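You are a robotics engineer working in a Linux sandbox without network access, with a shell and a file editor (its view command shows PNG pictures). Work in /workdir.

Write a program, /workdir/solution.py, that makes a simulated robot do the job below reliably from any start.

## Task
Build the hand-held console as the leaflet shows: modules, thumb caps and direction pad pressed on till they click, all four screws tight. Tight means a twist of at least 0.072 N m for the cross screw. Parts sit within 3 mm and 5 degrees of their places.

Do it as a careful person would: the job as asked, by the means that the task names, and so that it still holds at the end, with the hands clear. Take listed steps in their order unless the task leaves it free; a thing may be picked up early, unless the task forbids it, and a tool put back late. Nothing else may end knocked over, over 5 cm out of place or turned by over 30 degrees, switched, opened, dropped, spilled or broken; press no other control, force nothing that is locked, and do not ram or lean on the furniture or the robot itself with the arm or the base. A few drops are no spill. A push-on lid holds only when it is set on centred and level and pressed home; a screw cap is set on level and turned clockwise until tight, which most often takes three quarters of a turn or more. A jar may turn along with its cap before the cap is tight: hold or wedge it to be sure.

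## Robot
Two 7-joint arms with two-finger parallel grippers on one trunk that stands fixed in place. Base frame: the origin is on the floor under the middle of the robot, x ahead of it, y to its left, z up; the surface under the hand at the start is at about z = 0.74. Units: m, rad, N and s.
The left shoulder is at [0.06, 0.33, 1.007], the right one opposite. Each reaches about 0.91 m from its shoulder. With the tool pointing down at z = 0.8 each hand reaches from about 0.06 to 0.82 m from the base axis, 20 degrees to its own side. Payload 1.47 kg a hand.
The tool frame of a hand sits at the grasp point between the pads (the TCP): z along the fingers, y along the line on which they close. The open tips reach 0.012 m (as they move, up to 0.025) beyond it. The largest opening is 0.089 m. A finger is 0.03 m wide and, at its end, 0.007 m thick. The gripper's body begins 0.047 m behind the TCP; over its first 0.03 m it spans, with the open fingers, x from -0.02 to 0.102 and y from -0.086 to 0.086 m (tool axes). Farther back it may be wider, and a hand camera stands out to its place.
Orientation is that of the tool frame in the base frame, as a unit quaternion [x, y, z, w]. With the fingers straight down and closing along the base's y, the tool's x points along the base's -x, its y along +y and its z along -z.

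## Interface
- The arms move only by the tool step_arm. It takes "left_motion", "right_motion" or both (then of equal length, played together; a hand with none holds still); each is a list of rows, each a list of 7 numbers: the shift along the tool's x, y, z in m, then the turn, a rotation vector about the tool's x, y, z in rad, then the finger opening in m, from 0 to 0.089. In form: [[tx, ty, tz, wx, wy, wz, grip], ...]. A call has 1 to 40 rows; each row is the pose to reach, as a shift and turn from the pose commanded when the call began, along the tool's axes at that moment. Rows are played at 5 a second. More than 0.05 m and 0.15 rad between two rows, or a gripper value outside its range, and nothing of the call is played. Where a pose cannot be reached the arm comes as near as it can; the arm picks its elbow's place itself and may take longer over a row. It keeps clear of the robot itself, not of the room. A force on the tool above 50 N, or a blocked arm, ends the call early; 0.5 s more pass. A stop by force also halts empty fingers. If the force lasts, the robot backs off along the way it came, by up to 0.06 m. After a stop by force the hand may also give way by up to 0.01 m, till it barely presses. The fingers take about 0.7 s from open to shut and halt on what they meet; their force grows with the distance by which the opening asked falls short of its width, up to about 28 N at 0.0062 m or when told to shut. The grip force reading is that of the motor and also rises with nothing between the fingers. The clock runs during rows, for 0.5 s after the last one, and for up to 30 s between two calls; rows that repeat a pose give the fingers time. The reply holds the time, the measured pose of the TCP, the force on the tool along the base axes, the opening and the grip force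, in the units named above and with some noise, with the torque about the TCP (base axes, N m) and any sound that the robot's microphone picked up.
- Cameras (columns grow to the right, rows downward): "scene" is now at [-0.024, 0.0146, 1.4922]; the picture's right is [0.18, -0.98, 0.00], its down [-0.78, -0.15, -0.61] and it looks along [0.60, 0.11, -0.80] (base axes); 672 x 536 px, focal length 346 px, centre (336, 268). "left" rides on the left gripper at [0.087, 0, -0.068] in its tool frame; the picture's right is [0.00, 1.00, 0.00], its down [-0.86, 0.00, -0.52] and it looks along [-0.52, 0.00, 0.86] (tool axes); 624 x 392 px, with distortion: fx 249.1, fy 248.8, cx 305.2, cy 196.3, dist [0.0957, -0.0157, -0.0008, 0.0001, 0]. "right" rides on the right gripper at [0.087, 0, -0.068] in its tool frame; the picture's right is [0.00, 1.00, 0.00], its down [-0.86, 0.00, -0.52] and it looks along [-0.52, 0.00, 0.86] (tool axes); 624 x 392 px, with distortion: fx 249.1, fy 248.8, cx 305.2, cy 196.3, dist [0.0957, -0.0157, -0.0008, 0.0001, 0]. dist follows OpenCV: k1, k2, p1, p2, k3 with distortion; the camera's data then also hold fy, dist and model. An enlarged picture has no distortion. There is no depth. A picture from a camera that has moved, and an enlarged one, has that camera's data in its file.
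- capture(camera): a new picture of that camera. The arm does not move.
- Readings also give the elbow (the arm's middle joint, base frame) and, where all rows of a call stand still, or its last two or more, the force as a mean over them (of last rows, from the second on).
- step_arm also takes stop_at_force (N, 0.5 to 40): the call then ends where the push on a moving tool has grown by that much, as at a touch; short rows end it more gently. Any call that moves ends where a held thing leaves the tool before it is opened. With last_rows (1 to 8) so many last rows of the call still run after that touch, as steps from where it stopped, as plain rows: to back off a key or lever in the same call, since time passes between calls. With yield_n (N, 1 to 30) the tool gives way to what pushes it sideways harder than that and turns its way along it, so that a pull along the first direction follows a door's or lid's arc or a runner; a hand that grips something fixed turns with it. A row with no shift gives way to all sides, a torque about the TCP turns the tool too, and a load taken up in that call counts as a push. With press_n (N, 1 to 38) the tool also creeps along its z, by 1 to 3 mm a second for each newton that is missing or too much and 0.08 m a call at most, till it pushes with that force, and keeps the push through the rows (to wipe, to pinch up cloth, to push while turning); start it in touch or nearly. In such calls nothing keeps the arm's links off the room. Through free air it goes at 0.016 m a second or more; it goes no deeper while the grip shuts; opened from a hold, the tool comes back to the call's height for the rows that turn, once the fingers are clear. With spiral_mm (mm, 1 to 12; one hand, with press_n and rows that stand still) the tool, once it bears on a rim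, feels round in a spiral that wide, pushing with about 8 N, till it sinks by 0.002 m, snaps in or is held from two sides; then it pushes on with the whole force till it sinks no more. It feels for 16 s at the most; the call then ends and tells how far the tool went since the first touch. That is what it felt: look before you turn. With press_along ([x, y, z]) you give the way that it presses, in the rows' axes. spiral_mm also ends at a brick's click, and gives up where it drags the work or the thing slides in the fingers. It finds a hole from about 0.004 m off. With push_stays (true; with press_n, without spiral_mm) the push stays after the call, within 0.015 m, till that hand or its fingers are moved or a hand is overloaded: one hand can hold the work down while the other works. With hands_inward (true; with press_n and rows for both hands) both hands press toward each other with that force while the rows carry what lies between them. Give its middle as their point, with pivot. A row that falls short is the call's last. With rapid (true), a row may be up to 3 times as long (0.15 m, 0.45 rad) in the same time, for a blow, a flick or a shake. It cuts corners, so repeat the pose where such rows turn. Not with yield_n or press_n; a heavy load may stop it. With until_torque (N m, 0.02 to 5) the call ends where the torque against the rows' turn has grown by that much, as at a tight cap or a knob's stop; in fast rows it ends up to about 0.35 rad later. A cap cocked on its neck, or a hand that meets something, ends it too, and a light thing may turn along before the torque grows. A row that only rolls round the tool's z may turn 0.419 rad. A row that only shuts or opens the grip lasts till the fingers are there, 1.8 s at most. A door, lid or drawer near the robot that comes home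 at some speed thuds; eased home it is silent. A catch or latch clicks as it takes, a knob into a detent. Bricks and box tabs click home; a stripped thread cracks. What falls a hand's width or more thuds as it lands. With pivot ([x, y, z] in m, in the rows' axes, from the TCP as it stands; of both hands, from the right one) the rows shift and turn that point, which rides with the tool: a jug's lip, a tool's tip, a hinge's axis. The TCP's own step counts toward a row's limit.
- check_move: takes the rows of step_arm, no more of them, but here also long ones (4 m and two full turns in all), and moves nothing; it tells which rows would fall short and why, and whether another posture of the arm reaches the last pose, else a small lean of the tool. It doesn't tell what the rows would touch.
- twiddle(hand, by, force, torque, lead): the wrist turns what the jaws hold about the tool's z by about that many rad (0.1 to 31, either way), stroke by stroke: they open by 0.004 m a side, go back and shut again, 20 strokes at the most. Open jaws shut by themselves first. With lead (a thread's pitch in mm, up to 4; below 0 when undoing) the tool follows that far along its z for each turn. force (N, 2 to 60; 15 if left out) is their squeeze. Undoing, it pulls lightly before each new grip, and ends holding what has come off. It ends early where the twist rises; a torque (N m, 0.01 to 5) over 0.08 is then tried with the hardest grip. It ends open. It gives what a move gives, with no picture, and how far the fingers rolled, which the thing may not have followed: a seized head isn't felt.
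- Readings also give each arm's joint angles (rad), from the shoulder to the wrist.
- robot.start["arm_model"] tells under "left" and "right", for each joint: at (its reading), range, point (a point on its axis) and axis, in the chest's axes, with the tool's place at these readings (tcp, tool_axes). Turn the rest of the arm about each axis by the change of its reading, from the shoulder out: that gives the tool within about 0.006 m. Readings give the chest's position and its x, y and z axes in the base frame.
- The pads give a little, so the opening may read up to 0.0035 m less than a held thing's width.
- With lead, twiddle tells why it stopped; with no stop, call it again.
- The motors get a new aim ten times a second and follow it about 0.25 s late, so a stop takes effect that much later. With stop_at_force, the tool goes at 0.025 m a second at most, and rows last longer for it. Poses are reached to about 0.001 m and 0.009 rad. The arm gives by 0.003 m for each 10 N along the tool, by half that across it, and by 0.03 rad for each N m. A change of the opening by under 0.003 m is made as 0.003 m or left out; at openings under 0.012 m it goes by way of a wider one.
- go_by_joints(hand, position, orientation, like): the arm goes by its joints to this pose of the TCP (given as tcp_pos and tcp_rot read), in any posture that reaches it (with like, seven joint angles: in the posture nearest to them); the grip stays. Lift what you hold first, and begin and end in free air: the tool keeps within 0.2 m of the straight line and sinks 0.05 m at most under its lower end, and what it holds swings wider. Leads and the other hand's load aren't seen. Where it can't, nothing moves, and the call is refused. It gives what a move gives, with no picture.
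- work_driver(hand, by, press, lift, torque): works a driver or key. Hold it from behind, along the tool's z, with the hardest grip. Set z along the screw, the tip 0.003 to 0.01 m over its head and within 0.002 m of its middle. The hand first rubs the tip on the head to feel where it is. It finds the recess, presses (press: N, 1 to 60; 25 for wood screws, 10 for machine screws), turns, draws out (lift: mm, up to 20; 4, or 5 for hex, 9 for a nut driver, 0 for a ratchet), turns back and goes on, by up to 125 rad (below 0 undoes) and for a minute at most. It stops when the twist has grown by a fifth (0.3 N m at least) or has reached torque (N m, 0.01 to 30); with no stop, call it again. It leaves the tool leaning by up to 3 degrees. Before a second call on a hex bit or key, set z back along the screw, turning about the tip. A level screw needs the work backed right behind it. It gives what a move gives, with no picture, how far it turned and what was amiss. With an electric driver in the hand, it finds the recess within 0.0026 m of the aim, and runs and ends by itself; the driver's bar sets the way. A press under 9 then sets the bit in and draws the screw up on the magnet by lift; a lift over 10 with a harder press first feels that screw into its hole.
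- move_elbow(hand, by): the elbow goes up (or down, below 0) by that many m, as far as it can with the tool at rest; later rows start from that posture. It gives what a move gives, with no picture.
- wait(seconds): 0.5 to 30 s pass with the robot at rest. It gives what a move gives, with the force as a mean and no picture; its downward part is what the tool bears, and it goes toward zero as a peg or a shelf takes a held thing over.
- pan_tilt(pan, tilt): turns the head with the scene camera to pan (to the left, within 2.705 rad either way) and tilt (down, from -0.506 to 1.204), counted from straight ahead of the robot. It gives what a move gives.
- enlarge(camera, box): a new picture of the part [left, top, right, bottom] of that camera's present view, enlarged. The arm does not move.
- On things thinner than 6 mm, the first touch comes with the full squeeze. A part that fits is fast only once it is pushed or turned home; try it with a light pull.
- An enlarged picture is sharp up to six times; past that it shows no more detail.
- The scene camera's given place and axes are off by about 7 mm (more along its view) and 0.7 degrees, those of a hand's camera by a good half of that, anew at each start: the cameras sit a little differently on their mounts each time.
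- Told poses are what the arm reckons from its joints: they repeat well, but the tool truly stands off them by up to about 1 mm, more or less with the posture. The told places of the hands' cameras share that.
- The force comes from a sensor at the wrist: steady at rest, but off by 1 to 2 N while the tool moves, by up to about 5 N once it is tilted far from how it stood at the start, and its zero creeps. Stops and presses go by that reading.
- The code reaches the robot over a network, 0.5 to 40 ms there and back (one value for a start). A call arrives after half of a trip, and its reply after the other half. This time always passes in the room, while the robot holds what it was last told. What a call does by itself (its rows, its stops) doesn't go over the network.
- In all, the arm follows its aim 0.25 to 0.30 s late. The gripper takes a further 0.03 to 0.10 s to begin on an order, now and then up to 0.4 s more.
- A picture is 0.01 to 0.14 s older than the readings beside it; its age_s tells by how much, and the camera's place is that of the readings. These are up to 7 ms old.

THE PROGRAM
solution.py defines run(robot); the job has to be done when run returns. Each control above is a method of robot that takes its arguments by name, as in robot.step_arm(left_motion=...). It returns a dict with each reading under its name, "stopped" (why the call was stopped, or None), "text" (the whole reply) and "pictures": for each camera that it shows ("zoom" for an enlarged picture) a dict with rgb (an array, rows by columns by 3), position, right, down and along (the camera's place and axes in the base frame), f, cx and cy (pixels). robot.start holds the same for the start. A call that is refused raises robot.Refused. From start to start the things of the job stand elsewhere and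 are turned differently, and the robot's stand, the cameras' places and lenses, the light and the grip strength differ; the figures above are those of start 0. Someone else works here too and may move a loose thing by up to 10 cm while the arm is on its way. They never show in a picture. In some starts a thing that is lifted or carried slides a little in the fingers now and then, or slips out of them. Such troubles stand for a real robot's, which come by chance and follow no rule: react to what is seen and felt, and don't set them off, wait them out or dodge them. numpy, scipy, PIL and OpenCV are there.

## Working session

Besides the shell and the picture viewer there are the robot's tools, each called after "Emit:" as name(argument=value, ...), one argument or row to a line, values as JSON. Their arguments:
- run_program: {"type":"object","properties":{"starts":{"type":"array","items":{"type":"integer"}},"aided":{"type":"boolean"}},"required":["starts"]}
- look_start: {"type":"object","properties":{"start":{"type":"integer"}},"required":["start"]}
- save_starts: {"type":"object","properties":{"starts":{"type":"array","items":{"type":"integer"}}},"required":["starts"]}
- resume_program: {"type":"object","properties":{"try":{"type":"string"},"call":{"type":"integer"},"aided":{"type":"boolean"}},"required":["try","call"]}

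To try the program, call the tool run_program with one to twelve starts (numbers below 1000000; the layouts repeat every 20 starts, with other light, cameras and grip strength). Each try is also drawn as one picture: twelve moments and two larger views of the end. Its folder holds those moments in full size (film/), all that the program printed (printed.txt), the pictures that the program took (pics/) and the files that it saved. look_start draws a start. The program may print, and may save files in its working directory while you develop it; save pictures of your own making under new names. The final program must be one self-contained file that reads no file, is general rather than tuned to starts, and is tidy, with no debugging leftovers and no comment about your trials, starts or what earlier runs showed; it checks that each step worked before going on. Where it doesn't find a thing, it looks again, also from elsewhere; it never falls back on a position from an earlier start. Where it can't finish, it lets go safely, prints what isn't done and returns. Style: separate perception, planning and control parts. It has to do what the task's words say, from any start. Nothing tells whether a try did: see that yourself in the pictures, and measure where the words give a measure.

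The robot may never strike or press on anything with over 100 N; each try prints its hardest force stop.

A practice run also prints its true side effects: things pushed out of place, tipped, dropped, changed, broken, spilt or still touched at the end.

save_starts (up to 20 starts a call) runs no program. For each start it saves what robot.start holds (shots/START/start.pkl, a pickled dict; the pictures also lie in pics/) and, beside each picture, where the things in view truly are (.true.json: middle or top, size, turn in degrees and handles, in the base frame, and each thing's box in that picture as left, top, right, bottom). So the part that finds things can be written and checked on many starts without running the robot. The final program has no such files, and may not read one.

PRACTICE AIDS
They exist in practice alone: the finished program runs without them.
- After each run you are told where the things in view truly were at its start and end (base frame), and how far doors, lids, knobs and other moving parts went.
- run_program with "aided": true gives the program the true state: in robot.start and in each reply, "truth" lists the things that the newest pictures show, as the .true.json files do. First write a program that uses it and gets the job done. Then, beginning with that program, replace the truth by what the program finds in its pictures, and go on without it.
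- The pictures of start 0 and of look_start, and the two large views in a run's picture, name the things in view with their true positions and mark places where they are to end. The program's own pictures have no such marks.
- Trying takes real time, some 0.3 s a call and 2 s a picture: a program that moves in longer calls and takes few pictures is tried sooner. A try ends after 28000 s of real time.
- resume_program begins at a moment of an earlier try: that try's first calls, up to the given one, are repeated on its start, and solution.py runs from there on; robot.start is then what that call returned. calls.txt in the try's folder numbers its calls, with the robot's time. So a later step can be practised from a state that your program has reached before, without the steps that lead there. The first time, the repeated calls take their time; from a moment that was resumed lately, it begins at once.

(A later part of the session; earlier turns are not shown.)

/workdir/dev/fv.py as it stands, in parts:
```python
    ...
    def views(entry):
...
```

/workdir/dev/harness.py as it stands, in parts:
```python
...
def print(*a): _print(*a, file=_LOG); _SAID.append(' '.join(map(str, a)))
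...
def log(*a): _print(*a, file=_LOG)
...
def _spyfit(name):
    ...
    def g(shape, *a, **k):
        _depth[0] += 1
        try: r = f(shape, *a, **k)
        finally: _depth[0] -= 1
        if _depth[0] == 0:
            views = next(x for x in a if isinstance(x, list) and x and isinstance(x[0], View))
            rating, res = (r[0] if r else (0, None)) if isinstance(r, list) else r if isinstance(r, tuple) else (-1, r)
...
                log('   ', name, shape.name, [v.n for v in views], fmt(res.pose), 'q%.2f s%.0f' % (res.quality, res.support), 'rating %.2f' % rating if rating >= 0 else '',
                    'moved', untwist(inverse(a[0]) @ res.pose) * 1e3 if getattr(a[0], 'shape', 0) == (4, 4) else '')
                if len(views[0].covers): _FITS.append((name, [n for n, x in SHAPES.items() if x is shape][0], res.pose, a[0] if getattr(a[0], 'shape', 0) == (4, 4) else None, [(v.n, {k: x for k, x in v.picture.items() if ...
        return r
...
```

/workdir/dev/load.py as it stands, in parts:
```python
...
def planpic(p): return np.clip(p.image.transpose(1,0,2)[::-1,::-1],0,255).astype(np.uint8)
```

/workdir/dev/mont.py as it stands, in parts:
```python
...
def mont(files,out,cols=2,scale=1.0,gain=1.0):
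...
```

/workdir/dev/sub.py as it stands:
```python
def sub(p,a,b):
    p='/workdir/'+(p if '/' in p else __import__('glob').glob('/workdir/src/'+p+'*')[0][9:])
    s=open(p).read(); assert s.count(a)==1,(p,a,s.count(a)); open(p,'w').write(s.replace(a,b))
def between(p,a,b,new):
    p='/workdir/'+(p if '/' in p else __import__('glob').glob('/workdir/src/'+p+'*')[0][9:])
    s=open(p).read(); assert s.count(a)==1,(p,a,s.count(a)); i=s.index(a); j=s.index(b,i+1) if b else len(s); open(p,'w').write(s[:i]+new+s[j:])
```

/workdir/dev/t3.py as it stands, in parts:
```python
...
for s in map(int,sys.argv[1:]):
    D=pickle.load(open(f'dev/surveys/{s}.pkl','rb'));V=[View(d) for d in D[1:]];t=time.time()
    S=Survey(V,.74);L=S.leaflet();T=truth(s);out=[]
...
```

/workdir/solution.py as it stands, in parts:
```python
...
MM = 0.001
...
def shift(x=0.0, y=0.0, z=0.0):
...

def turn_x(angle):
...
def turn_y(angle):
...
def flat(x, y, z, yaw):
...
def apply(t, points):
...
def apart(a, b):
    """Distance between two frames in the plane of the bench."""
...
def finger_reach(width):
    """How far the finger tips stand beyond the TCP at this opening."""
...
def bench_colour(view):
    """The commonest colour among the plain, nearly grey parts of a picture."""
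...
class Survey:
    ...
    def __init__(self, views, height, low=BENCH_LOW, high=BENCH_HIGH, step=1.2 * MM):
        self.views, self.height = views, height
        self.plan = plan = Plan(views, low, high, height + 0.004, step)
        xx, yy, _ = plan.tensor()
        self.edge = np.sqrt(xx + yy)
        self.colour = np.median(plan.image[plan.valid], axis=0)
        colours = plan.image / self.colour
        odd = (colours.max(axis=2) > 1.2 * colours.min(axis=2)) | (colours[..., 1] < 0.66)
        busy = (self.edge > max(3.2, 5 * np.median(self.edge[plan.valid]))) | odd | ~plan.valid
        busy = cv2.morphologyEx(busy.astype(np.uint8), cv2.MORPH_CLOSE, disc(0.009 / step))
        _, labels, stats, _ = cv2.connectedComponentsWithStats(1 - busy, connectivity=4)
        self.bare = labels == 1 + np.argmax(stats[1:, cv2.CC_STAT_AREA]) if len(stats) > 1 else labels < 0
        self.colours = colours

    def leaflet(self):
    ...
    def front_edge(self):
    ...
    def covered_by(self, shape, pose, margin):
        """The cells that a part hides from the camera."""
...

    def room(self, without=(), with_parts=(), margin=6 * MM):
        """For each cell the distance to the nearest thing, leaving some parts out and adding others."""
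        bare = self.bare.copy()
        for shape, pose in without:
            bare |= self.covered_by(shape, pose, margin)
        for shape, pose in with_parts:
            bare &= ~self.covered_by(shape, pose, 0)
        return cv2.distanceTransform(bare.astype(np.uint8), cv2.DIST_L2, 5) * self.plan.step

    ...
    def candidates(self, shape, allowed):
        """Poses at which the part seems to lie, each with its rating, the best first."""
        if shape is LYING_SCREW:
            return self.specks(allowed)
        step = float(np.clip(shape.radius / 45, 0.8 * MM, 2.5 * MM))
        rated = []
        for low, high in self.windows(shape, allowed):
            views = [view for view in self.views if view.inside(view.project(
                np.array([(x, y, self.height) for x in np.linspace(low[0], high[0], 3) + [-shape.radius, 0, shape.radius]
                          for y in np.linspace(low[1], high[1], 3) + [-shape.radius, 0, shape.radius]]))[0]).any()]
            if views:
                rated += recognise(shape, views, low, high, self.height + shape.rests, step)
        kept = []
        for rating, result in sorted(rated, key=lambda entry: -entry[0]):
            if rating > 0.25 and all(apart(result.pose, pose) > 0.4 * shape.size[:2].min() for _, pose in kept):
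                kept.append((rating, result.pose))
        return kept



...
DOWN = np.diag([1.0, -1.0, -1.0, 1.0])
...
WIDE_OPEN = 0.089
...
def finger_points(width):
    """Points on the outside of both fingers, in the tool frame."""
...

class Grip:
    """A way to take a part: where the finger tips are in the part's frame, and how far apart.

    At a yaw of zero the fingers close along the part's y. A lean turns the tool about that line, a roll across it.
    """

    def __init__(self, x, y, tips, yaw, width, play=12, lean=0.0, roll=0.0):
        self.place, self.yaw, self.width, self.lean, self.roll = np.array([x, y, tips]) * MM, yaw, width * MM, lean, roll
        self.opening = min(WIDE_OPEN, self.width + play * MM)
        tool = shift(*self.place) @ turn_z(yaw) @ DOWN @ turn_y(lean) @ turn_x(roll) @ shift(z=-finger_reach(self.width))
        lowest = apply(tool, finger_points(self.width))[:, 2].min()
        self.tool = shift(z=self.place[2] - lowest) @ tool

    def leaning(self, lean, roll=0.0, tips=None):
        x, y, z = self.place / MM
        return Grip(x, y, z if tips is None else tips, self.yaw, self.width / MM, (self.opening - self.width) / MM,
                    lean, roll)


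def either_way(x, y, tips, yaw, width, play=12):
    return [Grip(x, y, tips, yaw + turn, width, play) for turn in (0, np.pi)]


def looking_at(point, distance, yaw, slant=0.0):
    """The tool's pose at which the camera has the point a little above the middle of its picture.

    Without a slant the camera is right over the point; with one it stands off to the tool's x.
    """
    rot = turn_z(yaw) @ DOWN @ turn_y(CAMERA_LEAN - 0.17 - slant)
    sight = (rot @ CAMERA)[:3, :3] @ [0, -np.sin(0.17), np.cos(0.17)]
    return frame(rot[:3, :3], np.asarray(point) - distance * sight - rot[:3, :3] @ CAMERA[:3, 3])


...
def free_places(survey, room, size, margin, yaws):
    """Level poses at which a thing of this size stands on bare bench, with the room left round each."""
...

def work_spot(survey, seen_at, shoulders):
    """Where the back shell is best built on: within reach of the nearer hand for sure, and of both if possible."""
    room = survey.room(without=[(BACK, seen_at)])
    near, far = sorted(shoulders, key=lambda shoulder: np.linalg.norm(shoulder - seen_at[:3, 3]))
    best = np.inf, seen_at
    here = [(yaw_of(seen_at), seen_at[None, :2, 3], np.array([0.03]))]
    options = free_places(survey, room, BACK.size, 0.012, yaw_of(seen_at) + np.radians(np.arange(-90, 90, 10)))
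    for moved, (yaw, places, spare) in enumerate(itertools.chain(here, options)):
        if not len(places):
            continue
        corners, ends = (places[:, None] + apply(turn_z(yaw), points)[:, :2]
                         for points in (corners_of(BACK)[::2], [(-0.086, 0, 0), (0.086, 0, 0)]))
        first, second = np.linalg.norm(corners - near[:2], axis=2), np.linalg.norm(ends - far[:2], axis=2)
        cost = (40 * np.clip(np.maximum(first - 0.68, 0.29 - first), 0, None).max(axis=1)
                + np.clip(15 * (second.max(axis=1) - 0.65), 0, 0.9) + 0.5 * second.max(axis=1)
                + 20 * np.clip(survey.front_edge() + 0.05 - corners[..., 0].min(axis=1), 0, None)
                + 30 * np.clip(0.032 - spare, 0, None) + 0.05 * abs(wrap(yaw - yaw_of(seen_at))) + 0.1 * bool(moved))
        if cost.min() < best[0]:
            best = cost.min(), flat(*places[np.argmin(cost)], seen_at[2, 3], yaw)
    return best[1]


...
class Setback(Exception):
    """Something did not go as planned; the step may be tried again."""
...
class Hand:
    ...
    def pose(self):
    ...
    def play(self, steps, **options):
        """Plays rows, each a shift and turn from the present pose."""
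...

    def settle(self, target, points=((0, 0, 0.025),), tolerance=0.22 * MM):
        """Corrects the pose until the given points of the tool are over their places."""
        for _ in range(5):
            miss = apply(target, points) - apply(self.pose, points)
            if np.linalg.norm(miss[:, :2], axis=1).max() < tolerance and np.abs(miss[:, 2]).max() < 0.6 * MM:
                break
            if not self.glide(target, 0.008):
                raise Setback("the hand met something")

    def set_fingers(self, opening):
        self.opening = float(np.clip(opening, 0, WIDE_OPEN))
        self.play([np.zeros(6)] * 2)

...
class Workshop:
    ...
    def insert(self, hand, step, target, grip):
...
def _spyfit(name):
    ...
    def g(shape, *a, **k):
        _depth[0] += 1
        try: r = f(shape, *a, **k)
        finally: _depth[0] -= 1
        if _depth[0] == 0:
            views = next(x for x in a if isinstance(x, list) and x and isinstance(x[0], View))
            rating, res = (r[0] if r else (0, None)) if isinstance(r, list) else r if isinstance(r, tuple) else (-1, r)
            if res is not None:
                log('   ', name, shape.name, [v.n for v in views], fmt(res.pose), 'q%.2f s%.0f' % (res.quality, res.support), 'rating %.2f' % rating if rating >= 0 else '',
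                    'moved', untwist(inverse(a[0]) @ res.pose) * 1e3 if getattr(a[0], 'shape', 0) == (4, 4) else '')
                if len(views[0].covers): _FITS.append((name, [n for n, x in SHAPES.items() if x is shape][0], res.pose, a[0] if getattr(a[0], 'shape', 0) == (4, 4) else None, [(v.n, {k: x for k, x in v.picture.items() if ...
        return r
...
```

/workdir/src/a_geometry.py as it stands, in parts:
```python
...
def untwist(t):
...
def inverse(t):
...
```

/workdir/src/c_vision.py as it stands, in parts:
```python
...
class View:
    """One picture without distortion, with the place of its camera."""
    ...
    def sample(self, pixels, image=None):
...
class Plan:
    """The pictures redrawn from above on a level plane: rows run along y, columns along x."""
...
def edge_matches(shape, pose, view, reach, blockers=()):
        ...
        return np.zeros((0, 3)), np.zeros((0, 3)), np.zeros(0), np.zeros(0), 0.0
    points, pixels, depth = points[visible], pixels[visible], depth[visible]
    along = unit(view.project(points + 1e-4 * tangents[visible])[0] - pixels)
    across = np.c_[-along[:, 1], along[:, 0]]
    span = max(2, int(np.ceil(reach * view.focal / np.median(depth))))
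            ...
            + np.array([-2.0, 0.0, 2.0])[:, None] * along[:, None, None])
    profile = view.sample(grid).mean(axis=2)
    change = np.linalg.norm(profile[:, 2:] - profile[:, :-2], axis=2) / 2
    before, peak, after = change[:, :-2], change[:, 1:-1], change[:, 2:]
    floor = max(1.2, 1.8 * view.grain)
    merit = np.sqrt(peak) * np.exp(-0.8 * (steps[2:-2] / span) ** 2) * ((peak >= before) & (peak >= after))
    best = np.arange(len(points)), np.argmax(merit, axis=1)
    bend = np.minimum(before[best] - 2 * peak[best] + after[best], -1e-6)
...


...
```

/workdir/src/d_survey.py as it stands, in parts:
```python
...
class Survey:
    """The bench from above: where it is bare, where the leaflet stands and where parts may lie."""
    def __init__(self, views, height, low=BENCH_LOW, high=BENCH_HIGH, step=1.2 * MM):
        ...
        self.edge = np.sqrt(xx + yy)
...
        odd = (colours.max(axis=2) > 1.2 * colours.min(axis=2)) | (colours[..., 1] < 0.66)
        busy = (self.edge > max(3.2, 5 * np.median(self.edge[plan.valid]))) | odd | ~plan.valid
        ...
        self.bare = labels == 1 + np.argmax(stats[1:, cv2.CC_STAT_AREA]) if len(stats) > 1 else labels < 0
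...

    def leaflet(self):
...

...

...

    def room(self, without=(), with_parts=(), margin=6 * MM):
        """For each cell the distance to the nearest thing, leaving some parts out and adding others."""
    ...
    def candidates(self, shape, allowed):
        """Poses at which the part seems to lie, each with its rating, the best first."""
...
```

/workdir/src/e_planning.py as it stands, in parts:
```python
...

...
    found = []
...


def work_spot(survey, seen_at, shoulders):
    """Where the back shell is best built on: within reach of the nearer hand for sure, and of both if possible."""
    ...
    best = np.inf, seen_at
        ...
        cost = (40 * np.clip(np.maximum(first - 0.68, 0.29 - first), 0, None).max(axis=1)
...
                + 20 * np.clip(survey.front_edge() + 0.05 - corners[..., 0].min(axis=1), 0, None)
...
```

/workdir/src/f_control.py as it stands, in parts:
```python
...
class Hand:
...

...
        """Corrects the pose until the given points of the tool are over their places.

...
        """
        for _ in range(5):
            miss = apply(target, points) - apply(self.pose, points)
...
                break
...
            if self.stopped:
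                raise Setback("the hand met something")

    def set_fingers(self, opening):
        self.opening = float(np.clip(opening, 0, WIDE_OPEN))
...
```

```bash
cd /workdir; cat > dev/x7.py <<'E'
exec(open('/workdir/dev/load.py').read())
O=pickle.load(open(glob.glob('runs/010*')[0]+'/out.pkl','rb'));c=np.zeros(6);T0=O[0][2];C0=O[0][3];q0=O[0][4]
for k,(tag,six,p,cam,q) in enumerate(O):
    if k: c+=six
    print(tag,c[[0,1,2,5]],'tcp',untwist(inverse(T0)@p)[:3]*1e3,'cam',untwist(inverse(C0)@cam)*1e3,np.round((q-q0)*1e3).astype(int))
E
python3 dev/x7.py
```

```text
0 [0. 0. 0. 0.] tcp [0. 0. 0.] cam [0. 0. 0. 0. 0. 0.] [0 0 0 0 0 0 0]
0 [0.2 0.  0.  0. ] tcp [0.  0.  0.1] cam [-0.01 -0.01 -0.01  0.09 -0.14  0.03] [ 0  0  0 -2  0  0  0]
0 [0.4 0.  0.  0. ] tcp [0. 0. 0.] cam [-0.01 -0.01 -0.01  0.09 -0.14  0.03] [ 0  0  0 -2  0  0  0]
0 [0.6 0.  0.  0. ] tcp [0. 0. 0.] cam [-0.01 -0.01 -0.01  0.09 -0.14  0.03] [ 0  0  0 -2  0  0  0]
0 [0.8 0.  0.  0. ] tcp [ 1.  -0.2 -0.2] cam [ 0.86 -0.16 -0.15 -0.13 -0.58 -0.36] [-1  2  0 -3  2  0 -1]
0 [1. 0. 0. 0.] tcp [ 1.  -0.1 -0.3] cam [ 0.88  0.02 -0.23 -0.19 -0.36 -0.1 ] [-1  2  0 -3  2  0 -1]
0 [1.2 0.  0.  0. ] tcp [ 1.  -0.1 -0.3] cam [ 0.88 -0.08 -0.22 -0.21 -0.27 -0.06] [-1  2  0 -3  2  0 -1]
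0 [1.4 0.  0.  0. ] tcp [ 1.  -0.1 -0.3] cam [ 0.88 -0.08 -0.23 -0.21 -0.36 -0.06] [-1  2  0 -3  2  0 -1]
0 [1.2 0.  0.  0. ] tcp [ 1.  -0.1 -0.3] cam [ 0.88 -0.08 -0.22 -0.19 -0.27 -0.1 ] [-1  2  0 -3  2  0 -1]
0 [1. 0. 0. 0.] tcp [ 0.9 -0.1 -0.3] cam [ 0.88 -0.07 -0.23 -0.23 -0.36 -0.18] [-1  2  0 -3  2  0 -1]
0 [0.8 0.  0.  0. ] tcp [ 1.  -0.1 -0.3] cam [ 0.88 -0.07 -0.22 -0.23 -0.27 -0.13] [-1  2  0 -3  2  0 -1]
0 [0.6 0.  0.  0. ] tcp [ 0.9 -0.1 -0.3] cam [ 0.88  0.02 -0.23 -0.19 -0.36 -0.1 ] [-1  2  0 -3  2  0 -1]
0 [0.4 0.  0.  0. ] tcp [ 0.   0.  -0.1] cam [ 0.2   0.44 -0.1  -0.54 -0.   -0.  ] [ 0  0  2 -2  0  0  0]
0 [0.2 0.  0.  0. ] tcp [ 0.1 -0.1 -0.1] cam [ 0.29  0.35 -0.01 -0.44 -0.14 -0.19] [-1  0  0 -2  0  0  0]
0 [0. 0. 0. 0.] tcp [ 0.1 -0.1 -0.1] cam [ 0.29  0.25 -0.02 -0.46 -0.18 -0.26] [-1  0  0 -2  0  0  0]
0 [-0.2  0.   0.   0. ] tcp [ 0.1 -0.1 -0.1] cam [ 0.28  0.25 -0.02 -0.41 -0.22 -0.23] [-1  0  0 -2  0  0  0]
1 [-0.2  0.2  0.   0. ] tcp [ 0.1 -0.1 -0.1] cam [ 0.28  0.25 -0.02 -0.44 -0.22 -0.19] [-1  0  0 -2  0  0  0]
1 [-0.2  0.4  0.   0. ] tcp [ 0.1 -0.1  0. ] cam [ 0.28  0.25 -0.02 -0.41 -0.22 -0.23] [-1  0  0 -2  0  0  0]
1 [-0.2  0.6  0.   0. ] tcp [ 0.1 -0.1  0. ] cam [ 0.28  0.35 -0.02 -0.44 -0.22 -0.19] [-1  0  0 -2  0  0  0]
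1 [-0.2  0.8  0.   0. ] tcp [ 0.2  0.8 -0.1] cam [ 0.29  1.28 -0.01 -0.11 -0.14  0.35] [ 0  2  2 -3  0  0  2]
1 [-0.2  1.   0.   0. ] tcp [ 0.3  0.7 -0.1] cam [ 0.4   1.21 -0.1  -0.24 -0.    0.08] [ 0  2  2 -3  0  0  2]
1 [-0.2  1.2  0.   0. ] tcp [ 0.3  0.7 -0.2] cam [ 0.4   1.2  -0.1  -0.22  0.    0.15] [ 0  2  2 -3  0  0  2]
1 [-0.2  1.4  0.   0. ] tcp [ 0.3  0.7 -0.1] cam [ 0.4   1.2  -0.1  -0.19 -0.    0.11] [ 0  2  2 -3  0  0  2]
1 [-0.2  1.6  0.   0. ] tcp [-0.5  2.2  0. ] cam [-0.52  2.47  0.07 -0.21 -0.27  0.48] [ 2  2  2 -3  0  0  6]
1 [-0.2  1.4  0.   0. ] tcp [-0.5  2.1  0. ] cam [-0.43  2.31  0.07 -0.26 -0.36  0.08] [ 2  2  2 -3  0  0  6]
1 [-0.2  1.2  0.   0. ] tcp [-0.7  1.2 -0.1] cam [-0.4   1.47 -0.   -0.55 -0.   -0.38] [ 0  0  2 -2  0  0  4]
1 [-0.2  1.   0.   0. ] tcp [-0.8  1.3  0. ] cam [-0.51  1.54  0.09 -0.42 -0.14 -0.09] [ 0  0  2 -2  0  0  4]
1 [-0.2  0.8  0.   0. ] tcp [-0.8  1.3  0. ] cam [-0.51  1.53  0.09 -0.37 -0.14 -0.07] [ 0  0  2 -2  0  0  4]
1 [-0.2  0.6  0.   0. ] tcp [-0.8  1.3  0. ] cam [-0.52  1.53  0.08 -0.37 -0.22 -0.07] [ 0  0  2 -2  0  0  4]
1 [-0.2  0.4  0.   0. ] tcp [ 0.3 -0.2 -0.1] cam [ 0.1   0.05  0.2  -0.1  -0.   -0.46] [-1  0  2 -2  0  0  0]
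1 [-0.2  0.2  0.   0. ] tcp [ 0.2 -0.1 -0.1] cam [ 0.    0.1   0.2   0.    0.04 -0.05] [-1  0  2 -2  0  0  0]
1 [-0.2  0.   0.   0. ] tcp [ 0.2 -0.1 -0.1] cam [ 0.01  0.21  0.21 -0.04  0.09 -0.08] [-1  0  2 -2  0  0  0]
2 [-0.2  0.   0.2  0. ] tcp [0.  0.  1.1] cam [ 0.09  0.12  1.19 -0.06 -0.14 -0.14] [-1  2  2  0  0 -3  0]
2 [-0.2  0.   0.4  0. ] tcp [0.  0.  0.9] cam [ 0.1   0.13  1.01 -0.23  0.09 -0.13] [-1  2  2  0  0 -3  0]
2 [-0.2  0.   0.6  0. ] tcp [ 0.  -0.1  1. ] cam [ 0.1   0.02  1.   -0.11  0.04 -0.14] [-1  2  2  0  0 -3  0]
2 [-0.2  0.   0.8  0. ] tcp [0. 0. 1.] cam [ 0.1   0.12  1.01 -0.14  0.09 -0.1 ] [-1  2  2  0  0 -3  0]
2 [-0.2  0.   1.   0. ] tcp [ 0.  -0.1  1. ] cam [ 0.1   0.03  1.   -0.15  0.04 -0.22] [-1  2  2  0  0 -3  0]
2 [-0.2  0.   1.2  0. ] tcp [0.1 0.  1.9] cam [ 0.09  0.14  2.19 -0.35 -0.14 -0.11] [-1  3  2  0  0 -5  0]
2 [-0.2  0.   1.4  0. ] tcp [0.1 0.1 1.9] cam [ 0.1   0.13  2.1  -0.37 -0.   -0.07] [-1  3  2  0  0 -5  0]
2 [-0.2  0.   1.6  0. ] tcp [0.1 0.1 1.9] cam [ 0.1   0.14  2.11 -0.42  0.09 -0.09] [-1  3  2  0  0 -5  0]
2 [-0.2  0.   1.4  0. ] tcp [0.1 0.  1.9] cam [ 0.1   0.14  2.1  -0.35  0.04 -0.11] [-1  3  2  0  0 -5  0]
2 [-0.2  0.   1.2  0. ] tcp [0.1 0.1 1.9] cam [ 0.1   0.14  2.11 -0.39  0.09 -0.14] [-1  3  2  0  0 -5  0]
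2 [-0.2  0.   1.   0. ] tcp [0.1 0.1 1.9] cam [ 0.1   0.13  2.1  -0.37  0.04 -0.07] [-1  3  2  0  0 -5  0]
2 [-0.2  0.   0.8  0. ] tcp [0.1 0.2 0.8] cam [ 0.01  0.31  0.92 -0.19  0.22  0.06] [-1  2  2  0  0 -3  0]
2 [-0.2  0.   0.6  0. ] tcp [0.1 0.2 1. ] cam [-0.    0.3   1.   -0.03  0.    0.04] [-1  2  2  0  0 -3  0]
2 [-0.2  0.   0.4  0. ] tcp [0.1 0.2 1. ] cam [ 0.    0.3   1.01 -0.07  0.09  0.02] [-1  2  2  0  0 -3  0]
2 [-0.2  0.   0.2  0. ] tcp [0.1 0.2 1. ] cam [ 0.    0.3   1.01 -0.03  0.09  0.04] [-1  2  2  0  0 -3  0]
2 [-0.2  0.   0.   0. ] tcp [0.1 0.2 1. ] cam [-0.   0.3  1.   0.   0.   0. ] [-1  2  2  0  0 -3  0]
rest [-0.2  0.   0.   0. ] tcp [0.1 0.2 1. ] cam [ 0.    0.31  1.01 -0.12  0.09  0.02] [-1  2  2  0  0 -3  0]
rest [-0.2  0.   0.   0. ] tcp [0.1 0.2 1. ] cam [-0.    0.31  1.   -0.12 -0.    0.02] [-1  2  2  0  0 -3  0]
rest [-0.2  0.   0.   0. ] tcp [0.1 0.2 1. ] cam [ 0.    0.3   1.01 -0.03  0.09  0.04] [-1  2  2  0  0 -3  0]
rest [-0.2  0.   0.   0. ] tcp [0.1 0.2 1. ] cam [-0.    0.31  1.   -0.12 -0.    0.02] [-1  2  2  0  0 -3  0]
yaw [-0.2  0.   0.   2. ] tcp [0.1 0.2 1. ] cam [ 0.    0.3   1.01 -0.03  0.09  0.04] [-1  2  2  0  0 -3  0]
yaw [-0.2  0.   0.   4. ] tcp [0.1 0.2 1. ] cam [-0.    0.31  1.   -0.04 -0.   -0.03] [-1  2  2  0  0 -3  0]
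yaw [-0.2  0.   0.   6. ] tcp [ 0.   0.  -0.1] cam [ 0.11  0.24 -0.2  -0.24  0.04  8.98] [-3  0  4 -2  0  0 -8]
yaw [-0.2  0.   0.   8. ] tcp [ 0.  -0.1  0.1] cam [ 0.09  0.24 -0.12 -0.05 -0.19  8.82] [-1  0  2 -2  0  0 -8]
yaw [-0.2  0.   0.  10. ] tcp [0.  0.  0.1] cam [ 0.09  0.24 -0.12 -0.14 -0.19  8.79] [-1  0  2 -2  0  0 -8]
yaw [-0.2  0.   0.  12. ] tcp [0.  0.  0.1] cam [ 0.09  0.24 -0.11 -0.17 -0.16  8.83] [-1  0  2 -2  0  0 -8]
yaw [-0.2  0.   0.  10. ] tcp [0.  0.  0.1] cam [ 0.09  0.24 -0.12 -0.14 -0.19  8.79] [-1  0  2 -2  0  0 -8]
yaw [-0.2  0.   0.   8. ] tcp [0.  0.  0.1] cam [ 0.09  0.24 -0.11 -0.14 -0.16  8.79] [-1  0  2 -2  0  0 -8]
yaw [-0.2  0.   0.   6. ] tcp [0.  0.  0.1] cam [ 0.09  0.24 -0.11 -0.09 -0.16  8.79] [-1  0  2 -2  0  0 -8]
yaw [-0.2  0.   0.   4. ] tcp [0.  0.  0.1] cam [ 0.09  0.24 -0.11 -0.14 -0.16  8.79] [-1  0  2 -2  0  0 -8]
yaw [-0.2  0.   0.   2. ] tcp [0. 0. 0.] cam [ 0.31  0.12  0.11 -0.18  0.14 -0.13] [-1  0  2 -2  0  0  0]
yaw [-0.2  0.   0.   0. ] tcp [0.  0.  0.1] cam [ 0.31  0.11  0.11 -0.16  0.14 -0.01] [-1  0  2 -2  0  0  0]
updown [-0.2  0.   3.   0. ] tcp [0.  0.  3.4] cam [-0.11  0.23  3.39 -0.23 -0.14 -0.18] [-1  5  2  2  0 -9  0]
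updown [-0.2  0.   0.   0. ] tcp [-0.1 -0.2  0.4] cam [ 0.11  0.32  0.41 -0.28  0.09  0.01] [-1  0  2  0  0 -2  0]
updown [-0.2  0.   3.   0. ] tcp [-0.1 -0.3  3.1] cam [-0.01  0.15  3.5  -0.58 -0.05 -0.08] [ -1   5   2   2   0 -10   0]
updown [-0.2  0.   0.   0. ] tcp [ 0.  -0.3  0.2] cam [-0.09  0.11  0.32 -0.34  0.22  0.17] [-1 -2  2  0  0 -2  0]
updown [-0.2  0.   3.   0. ] tcp [-0.1 -0.1  3.3] cam [ 0.1   0.04  3.2  -0.42 -0.   -0.07] [ -3   5   2   4   0 -10   0]
updown [-0.2  0.   0.   0. ] tcp [-0.3 -0.4  0.1] cam [-0.09 -0.09  0.32 -0.31  0.22  0.13] [-3 -2  4  2  0 -2  0]
updown [-0.2  0.   3.   0. ] tcp [-0.3 -0.3  3.3] cam [-0.11  0.23  3.5  -0.3  -0.05 -0.09] [ -3   5   4   4   0 -10   0]
updown [-0.2  0.   0.   0. ] tcp [ 0.  -0.2  0.3] cam [-0.19 -0.01  0.41 -0.05  0.09  0.14] [-3  0  4  0  0 -2  0]
```

```bash
cd /workdir
python3 - <<'E'
import sys;sys.path.insert(0,'dev')
from sub import *
between('f_','    def settle(','    def set_fingers','''    def settle(self, target, points=((0, 0, 0.025),), tolerance=0.2 * MM):
        """Corrects the pose until the given points of the tool are over their places.

        The arm does not answer to very small changes, so each correction is made as a little hop.
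        """
        for _ in range(5):
            miss = apply(target, points) - apply(self.pose, points)
            if np.linalg.norm(miss[:, :2], axis=1).max() < tolerance and np.abs(miss[:, 2]).max() < 2 * tolerance:
                break
            self.play([untwist(inverse(self.pose) @ pose) for pose in (shift(z=2.6 * MM) @ target, target)])
            if self.stopped:
                raise Setback("the hand met something")

''')
between('e_','class Grip:','def looking_at','''class Grip:
    """A way to take a part: where the finger tips are in the part's frame, and how far apart.

    At a yaw of zero the fingers close along the part's y. A lean turns the tool about that line, a roll across it.
    `edge` is how far from the middle of the fingers' ends the part is taken.
    """

    def __init__(self, x, y, tips, yaw, width, play=12, edge=0, lean=0.0, roll=0.0):
        self.tips, self.width = tips * MM, width * MM
        self.opening = min(WIDE_OPEN, self.width + play * MM)
        self.slant = float(np.hypot(lean, roll))
        tool = (flat(x * MM, y * MM, 0, yaw) @ DOWN @ turn_y(lean) @ turn_x(roll)
                @ shift(-edge * MM, 0, -finger_reach(self.width)))
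        self.tool = shift(z=self.tips - apply(tool, finger_points(self.width))[:, 2].min()) @ tool


def either_way(x, y, tips, yaw, width, play=12, leans=(0,), rolls=(0,), edge=9):
    """A grip with the camera on one side or the other. A leaning one takes the part near the lower finger corner."""
    return [Grip(x, y, tips, yaw + turn, width, play, -edge * np.sign(lean), lean, roll)
            for turn in (0, np.pi) for lean in leans for roll in rolls]


''')
sub('e_','''+ np.clip(15 * (second.max(axis=1) - 0.65), 0, 0.9) + 0.5 * second.max(axis=1)''',
'''+ np.clip(15 * np.maximum(second - 0.65, 0.33 - second).max(axis=1), 0, 0.9) + 0.5 * second.max(axis=1)''')
sub('e_','def work_spot','''def relay_places(survey, shape, pose, shoulders):
    """Free places for a part that both hands reach, the best first."""
    room = survey.room(without=[(shape, pose)])
    found = []
    for yaw, places, spare in free_places(survey, room, shape.size, 0.012, np.radians(np.arange(0, 180, 30))):
        reach = np.linalg.norm(places[:, None] - np.array(shoulders)[:, :2], axis=2)
        cost = (10 * np.clip(np.maximum(reach - 0.58, 0.36 - reach), 0, None).sum(axis=1)
                + 30 * np.clip(0.045 - spare, 0, None) + 0.5 * np.linalg.norm(places - pose[:2, 3], axis=1)
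                + 20 * np.clip(survey.front_edge() + 0.06 + shape.radius / 2 - places[:, 0], 0, None))
        if len(places):
            found += [(cost.min(), flat(*places[np.argmin(cost)], survey.height, yaw + turn)) for turn in (0, np.pi)]
    return sorted(found, key=lambda entry: entry[0])


def work_spot''')
sub('d_','''        self.colour = np.median(plan.image[plan.valid], axis=0)
        colours = plan.image / self.colour
''','''        colours = plan.image / np.median([bench_colour(view) for view in views], axis=0)
''')
sub('d_','''    def room(self,''','''    def crowding(self, shape, pose):
        """For each cell whether something other than the part lies there."""
        return self.busy & self.plan.valid & ~self.covered_by(shape, pose, 2 * MM)

    def apartness(self, shape, pose):
        """The share of bare bench in a band round the part."""
        band = self.covered_by(shape, pose, 11 * MM) & ~self.covered_by(shape, pose, 6 * MM)
        return float(self.bare[band].mean()) if band.any() else 0.0

    def room(self,''')
sub('d_','''        self.colours = colours
''','''        self.colours, self.busy = colours, busy > 0
''')
sub('d_','''        kept = []
        for rating, result in sorted(rated, key=lambda entry: -entry[0]):
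            if rating > 0.25 and all(apart(result.pose, pose) > 0.4 * shape.size[:2].min() for _, pose in kept):
                kept.append((rating, result.pose))
        return kept
''','''        kept = []
        for rating, result in sorted(rated, key=lambda entry: -entry[0]):
            if rating > 0.25 and all(apart(result.pose, pose) > 0.4 * shape.size[:2].min() for _, pose in kept):
                kept.append((rating * min(1.0, 0.55 + 0.6 * self.apartness(shape, result.pose)), result.pose))
        return sorted(kept, key=lambda entry: -entry[0])
''')
sub('dev/harness.py',"            if res is not None:","            if res is not None and len(views[0].covers):")
E
python3 dev/t3.py 3 4 5 7 9 10 15 18
```

```text
3 18s L0.802,0.156 back 0.45 | board 0.87/t0,0.33X/t12,0.30X/t1 | front 0.90 | scree 0.89,0.48X,0.47X | batte 0.95,0.73X,0.72X | speak 0.84,0.68,0.54X,0.53X | proce 0.85 | ampli 1.00 | cap 0.88,0.83,0.70X,0.65X | pad 1.00,0.68X,0.55X | screw 0.67X,0.61,0.51X,0.49X,0.48,0.48X
4 16s L0.804,0.182 back 0.84,0.19X | board 0.43/t13 | front 0.94,0.29X | scree 0.89,0.51X,0.49X | batte 1.00,0.64X,0.38X | speak 0.68,0.68,0.57X,0.52X | proce 0.83 | ampli 0.84 | cap 0.91,0.87,0.64X,0.63X | pad 0.90,0.52X,0.42X | screw 0.61,0.59,0.51,0.49,0.45X,0.39
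5 17s L0.812,-0.042 back 0.67,0.33X,0.26X | board 0.70/t14 | front 0.83 | scree 0.92,0.66X,0.52X | batte 0.87,0.67X,0.60X | speak 0.67X,0.60,0.57,0.52X | proce 0.96,0.36X | ampli 0.24/y136 | cap 0.87,0.82,0.61X,0.58X | pad 0.99,0.50,0.49X | screw 0.73X,0.68,0.66X,0.65X,0.63,0.57X
7 16s L0.838,0.174 back 0.84 | board 0.48/t13,0.41X/t4 | front 0.88,0.16X | scree 0.87,0.46X,0.43X | batte 0.96,0.71X,0.42X | speak 0.81,0.70,0.60X,0.58X | proce 0.95 | ampli 0.93 | cap 0.93,0.91,0.65X,0.59X | pad 0.92,0.51X,0.43X | screw 0.56,0.50,0.48,0.47,0.40,0.36X
9 16s L0.832,0.150 back 0.63,0.32X,0.27X | board 0.72/t0,0.37X/t2 | front 0.83,0.24X,0.24X | scree 0.88,0.77X,0.71X | batte 0.84,0.41X,0.29X | speak 0.68,0.68X,0.65,0.61X | proce 0.90/y-90,0.47X | ampli 0.92 | cap 0.91,0.88,0.71X,0.69X | pad 1.00,0.56X,0.48X | screw 0.62X,0.62,0.61,0.60X,0.57,0.57X
10 15s L0.784,0.054 back 0.60/y179,0.31X | board 0.87/t0,0.40X/t17 | front 0.82 | scree 0.98,0.81X,0.73X | batte 0.99,0.71X,0.59X | speak 0.72X,0.64X,0.60X,0.56X | proce 0.87,0.50X | ampli 0.91 | cap 0.94,0.94,0.71X,0.65X | pad 0.99,0.55X,0.48 | screw 0.60,0.58,0.55X,0.55X,0.54X,0.54X
15 14s L0.788,0.112 back 0.54,0.28X,0.26X | board 0.57/t20,0.33X/t20 | front 0.86 | scree 0.89,0.56X,0.55X | batte 0.87,0.75X,0.70X | speak 0.68X,0.65,0.64X,0.61 | proce 0.88/y-91,0.51X | ampli 0.90 | cap 0.94,0.94,0.71X,0.67X | pad 1.00,0.71,0.69 | screw 0.70X,0.57,0.57X,0.55,0.53X,0.52X
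18 13s L0.910,0.124 back 0.62/y179,0.31X | board 0.36/t7,0.17/y-173/t2 | front 0.94,0.18X | scree 0.88,0.63X,0.55X | batte 0.85 | speak 0.80,0.72,0.68X,0.59X | proce 0.86/y-89,0.46X | ampli 0.93 | cap 0.83,0.80,0.67X,0.61X | pad 1.00,0.66,0.52X | screw 0.62,0.59,0.57X,0.56,0.52X,0.49
```

```bash
cd /workdir; python3 - <<'E'
import sys;sys.path.insert(0,'dev')
from sub import *
sub('c_','''    profile = view.sample(grid).mean(axis=2)
''','''    strip = view.sample(grid)
    profile = strip.mean(axis=2)
    lengthwise = np.linalg.norm(strip[:, 2:-2, 2] - strip[:, 2:-2, 0], axis=2) / 4
''')
sub('c_','''    merit = np.sqrt(peak) * np.exp(-0.8 * (steps[2:-2] / span) ** 2) * ((peak >= before) & (peak >= after))
''','''    crest = (peak >= before) & (peak >= after) & (lengthwise < 0.45 * peak)
    merit = np.sqrt(peak) * np.exp(-0.8 * (steps[2:-2] / span) ** 2) * crest
''')
E
cat > dev/t4.py <<'E'
exec(open('/workdir/dev/load.py').read())
ims=[];sh=globals()[sys.argv[1]]
for s in map(int,sys.argv[2:]):
    D=pickle.load(open(f'dev/surveys/{s}.pkl','rb'));V=[View(d) for d in D[1:]]
    S=Survey(V,.74);L=S.leaflet();P=S.plan.points
    C=S.candidates(sh,(P[...,0]<L[0,3]-.008)&(P[...,1]<.6)&(P[...,1]>-.5))
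    for k in range(8):
        if k>=len(C): ims.append(np.zeros((130,130,3),np.uint8));continue
        r,X=C[k];im=planpic(Plan(V,X[:2,3]-.03,X[:2,3]+.03,.745,.06/129)).copy();cv2.putText(im,'%.2f'%r,(2,14),0,.5,(255,255,0),1);ims.append(im)
mont(ims,'pics/m.png',8 if len(ims)<33 else 16,1 if len(ims)<33 else .8)
E
python3 dev/t3.py 4 5 9 10 15 18;python3 dev/t4.py SPEAKER 5 9 10 15; cp pics/m.png pics/m2.png; python3 dev/t4.py LYING_SCREW 3 4 5 7 9 10 15 18
```

```text
4 14s L0.804,0.182 back 0.75 | board 0.29/t14,0.22X/t7 | front 0.93,0.24X | scree 0.86,0.48X,0.44X | batte 0.98,0.60X,0.30X | speak 0.68,0.68,0.41X,0.38X | proce 0.76 | ampli 0.69 | cap 0.85,0.81,0.47X,0.45X | pad 0.83,0.25X | screw 0.61,0.59,0.51,0.49,0.45X,0.39
5 15s L0.812,-0.042 back 0.54 | board 0.68/t14 | front 0.79 | scree 0.90,0.58X,0.46X | batte 0.81,0.63X,0.54X | speak 0.60,0.57,0.46X,0.45X | proce 0.93,0.29X | ampli  | cap 0.88,0.76,0.52X,0.50X | pad 0.85,0.35,0.32X | screw 0.73X,0.68,0.66X,0.65X,0.63,0.57X
9 15s L0.832,0.150 back 0.50 | board 0.63/t0,0.24X/t4 | front 0.82 | scree 0.86,0.62X,0.53X | batte 0.77,0.34X,0.24X | speak 0.68,0.65,0.46X,0.40X | proce 0.83,0.40X | ampli 0.78 | cap 0.86,0.74,0.54X,0.48X | pad 0.81,0.33,0.29X | screw 0.62X,0.62,0.61,0.60X,0.57,0.57X
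10 14s L0.784,0.054 back 0.45/y179 | board 0.76/t0 | front 0.81 | scree 0.94,0.66X,0.54X | batte 0.92,0.65X,0.52X | speak 0.53,0.51,0.50X,0.40X | proce 0.85,0.48X | ampli 0.81 | cap 0.88,0.86,0.49X,0.48X | pad 0.87,0.33,0.25X | screw 0.60,0.58,0.55X,0.55X,0.54X,0.54X
15 13s L0.788,0.112 back 0.39 | board 0.48/t17 | front 0.85 | scree 0.88,0.43X,0.40X | batte 0.86,0.67X,0.64X | speak 0.65,0.61,0.46X,0.44X | proce 0.84,0.42X | ampli 0.78 | cap 0.91,0.88,0.51X,0.49X | pad 0.83,0.39,0.35 | screw 0.70X,0.57,0.57X,0.55,0.53X,0.52X
18 13s L0.910,0.124 back 0.49/y179 | board 0.25/t15 | front 0.93 | scree 0.86X,0.56X,0.53X | batte 0.83 | speak 0.80,0.72,0.47X,0.39X | proce 0.81/y-179,0.35X | ampli 0.86 | cap 0.74,0.68,0.44X,0.43 | pad 0.85,0.30,0.18X | screw 0.62,0.59,0.57X,0.56,0.52X,0.49
```

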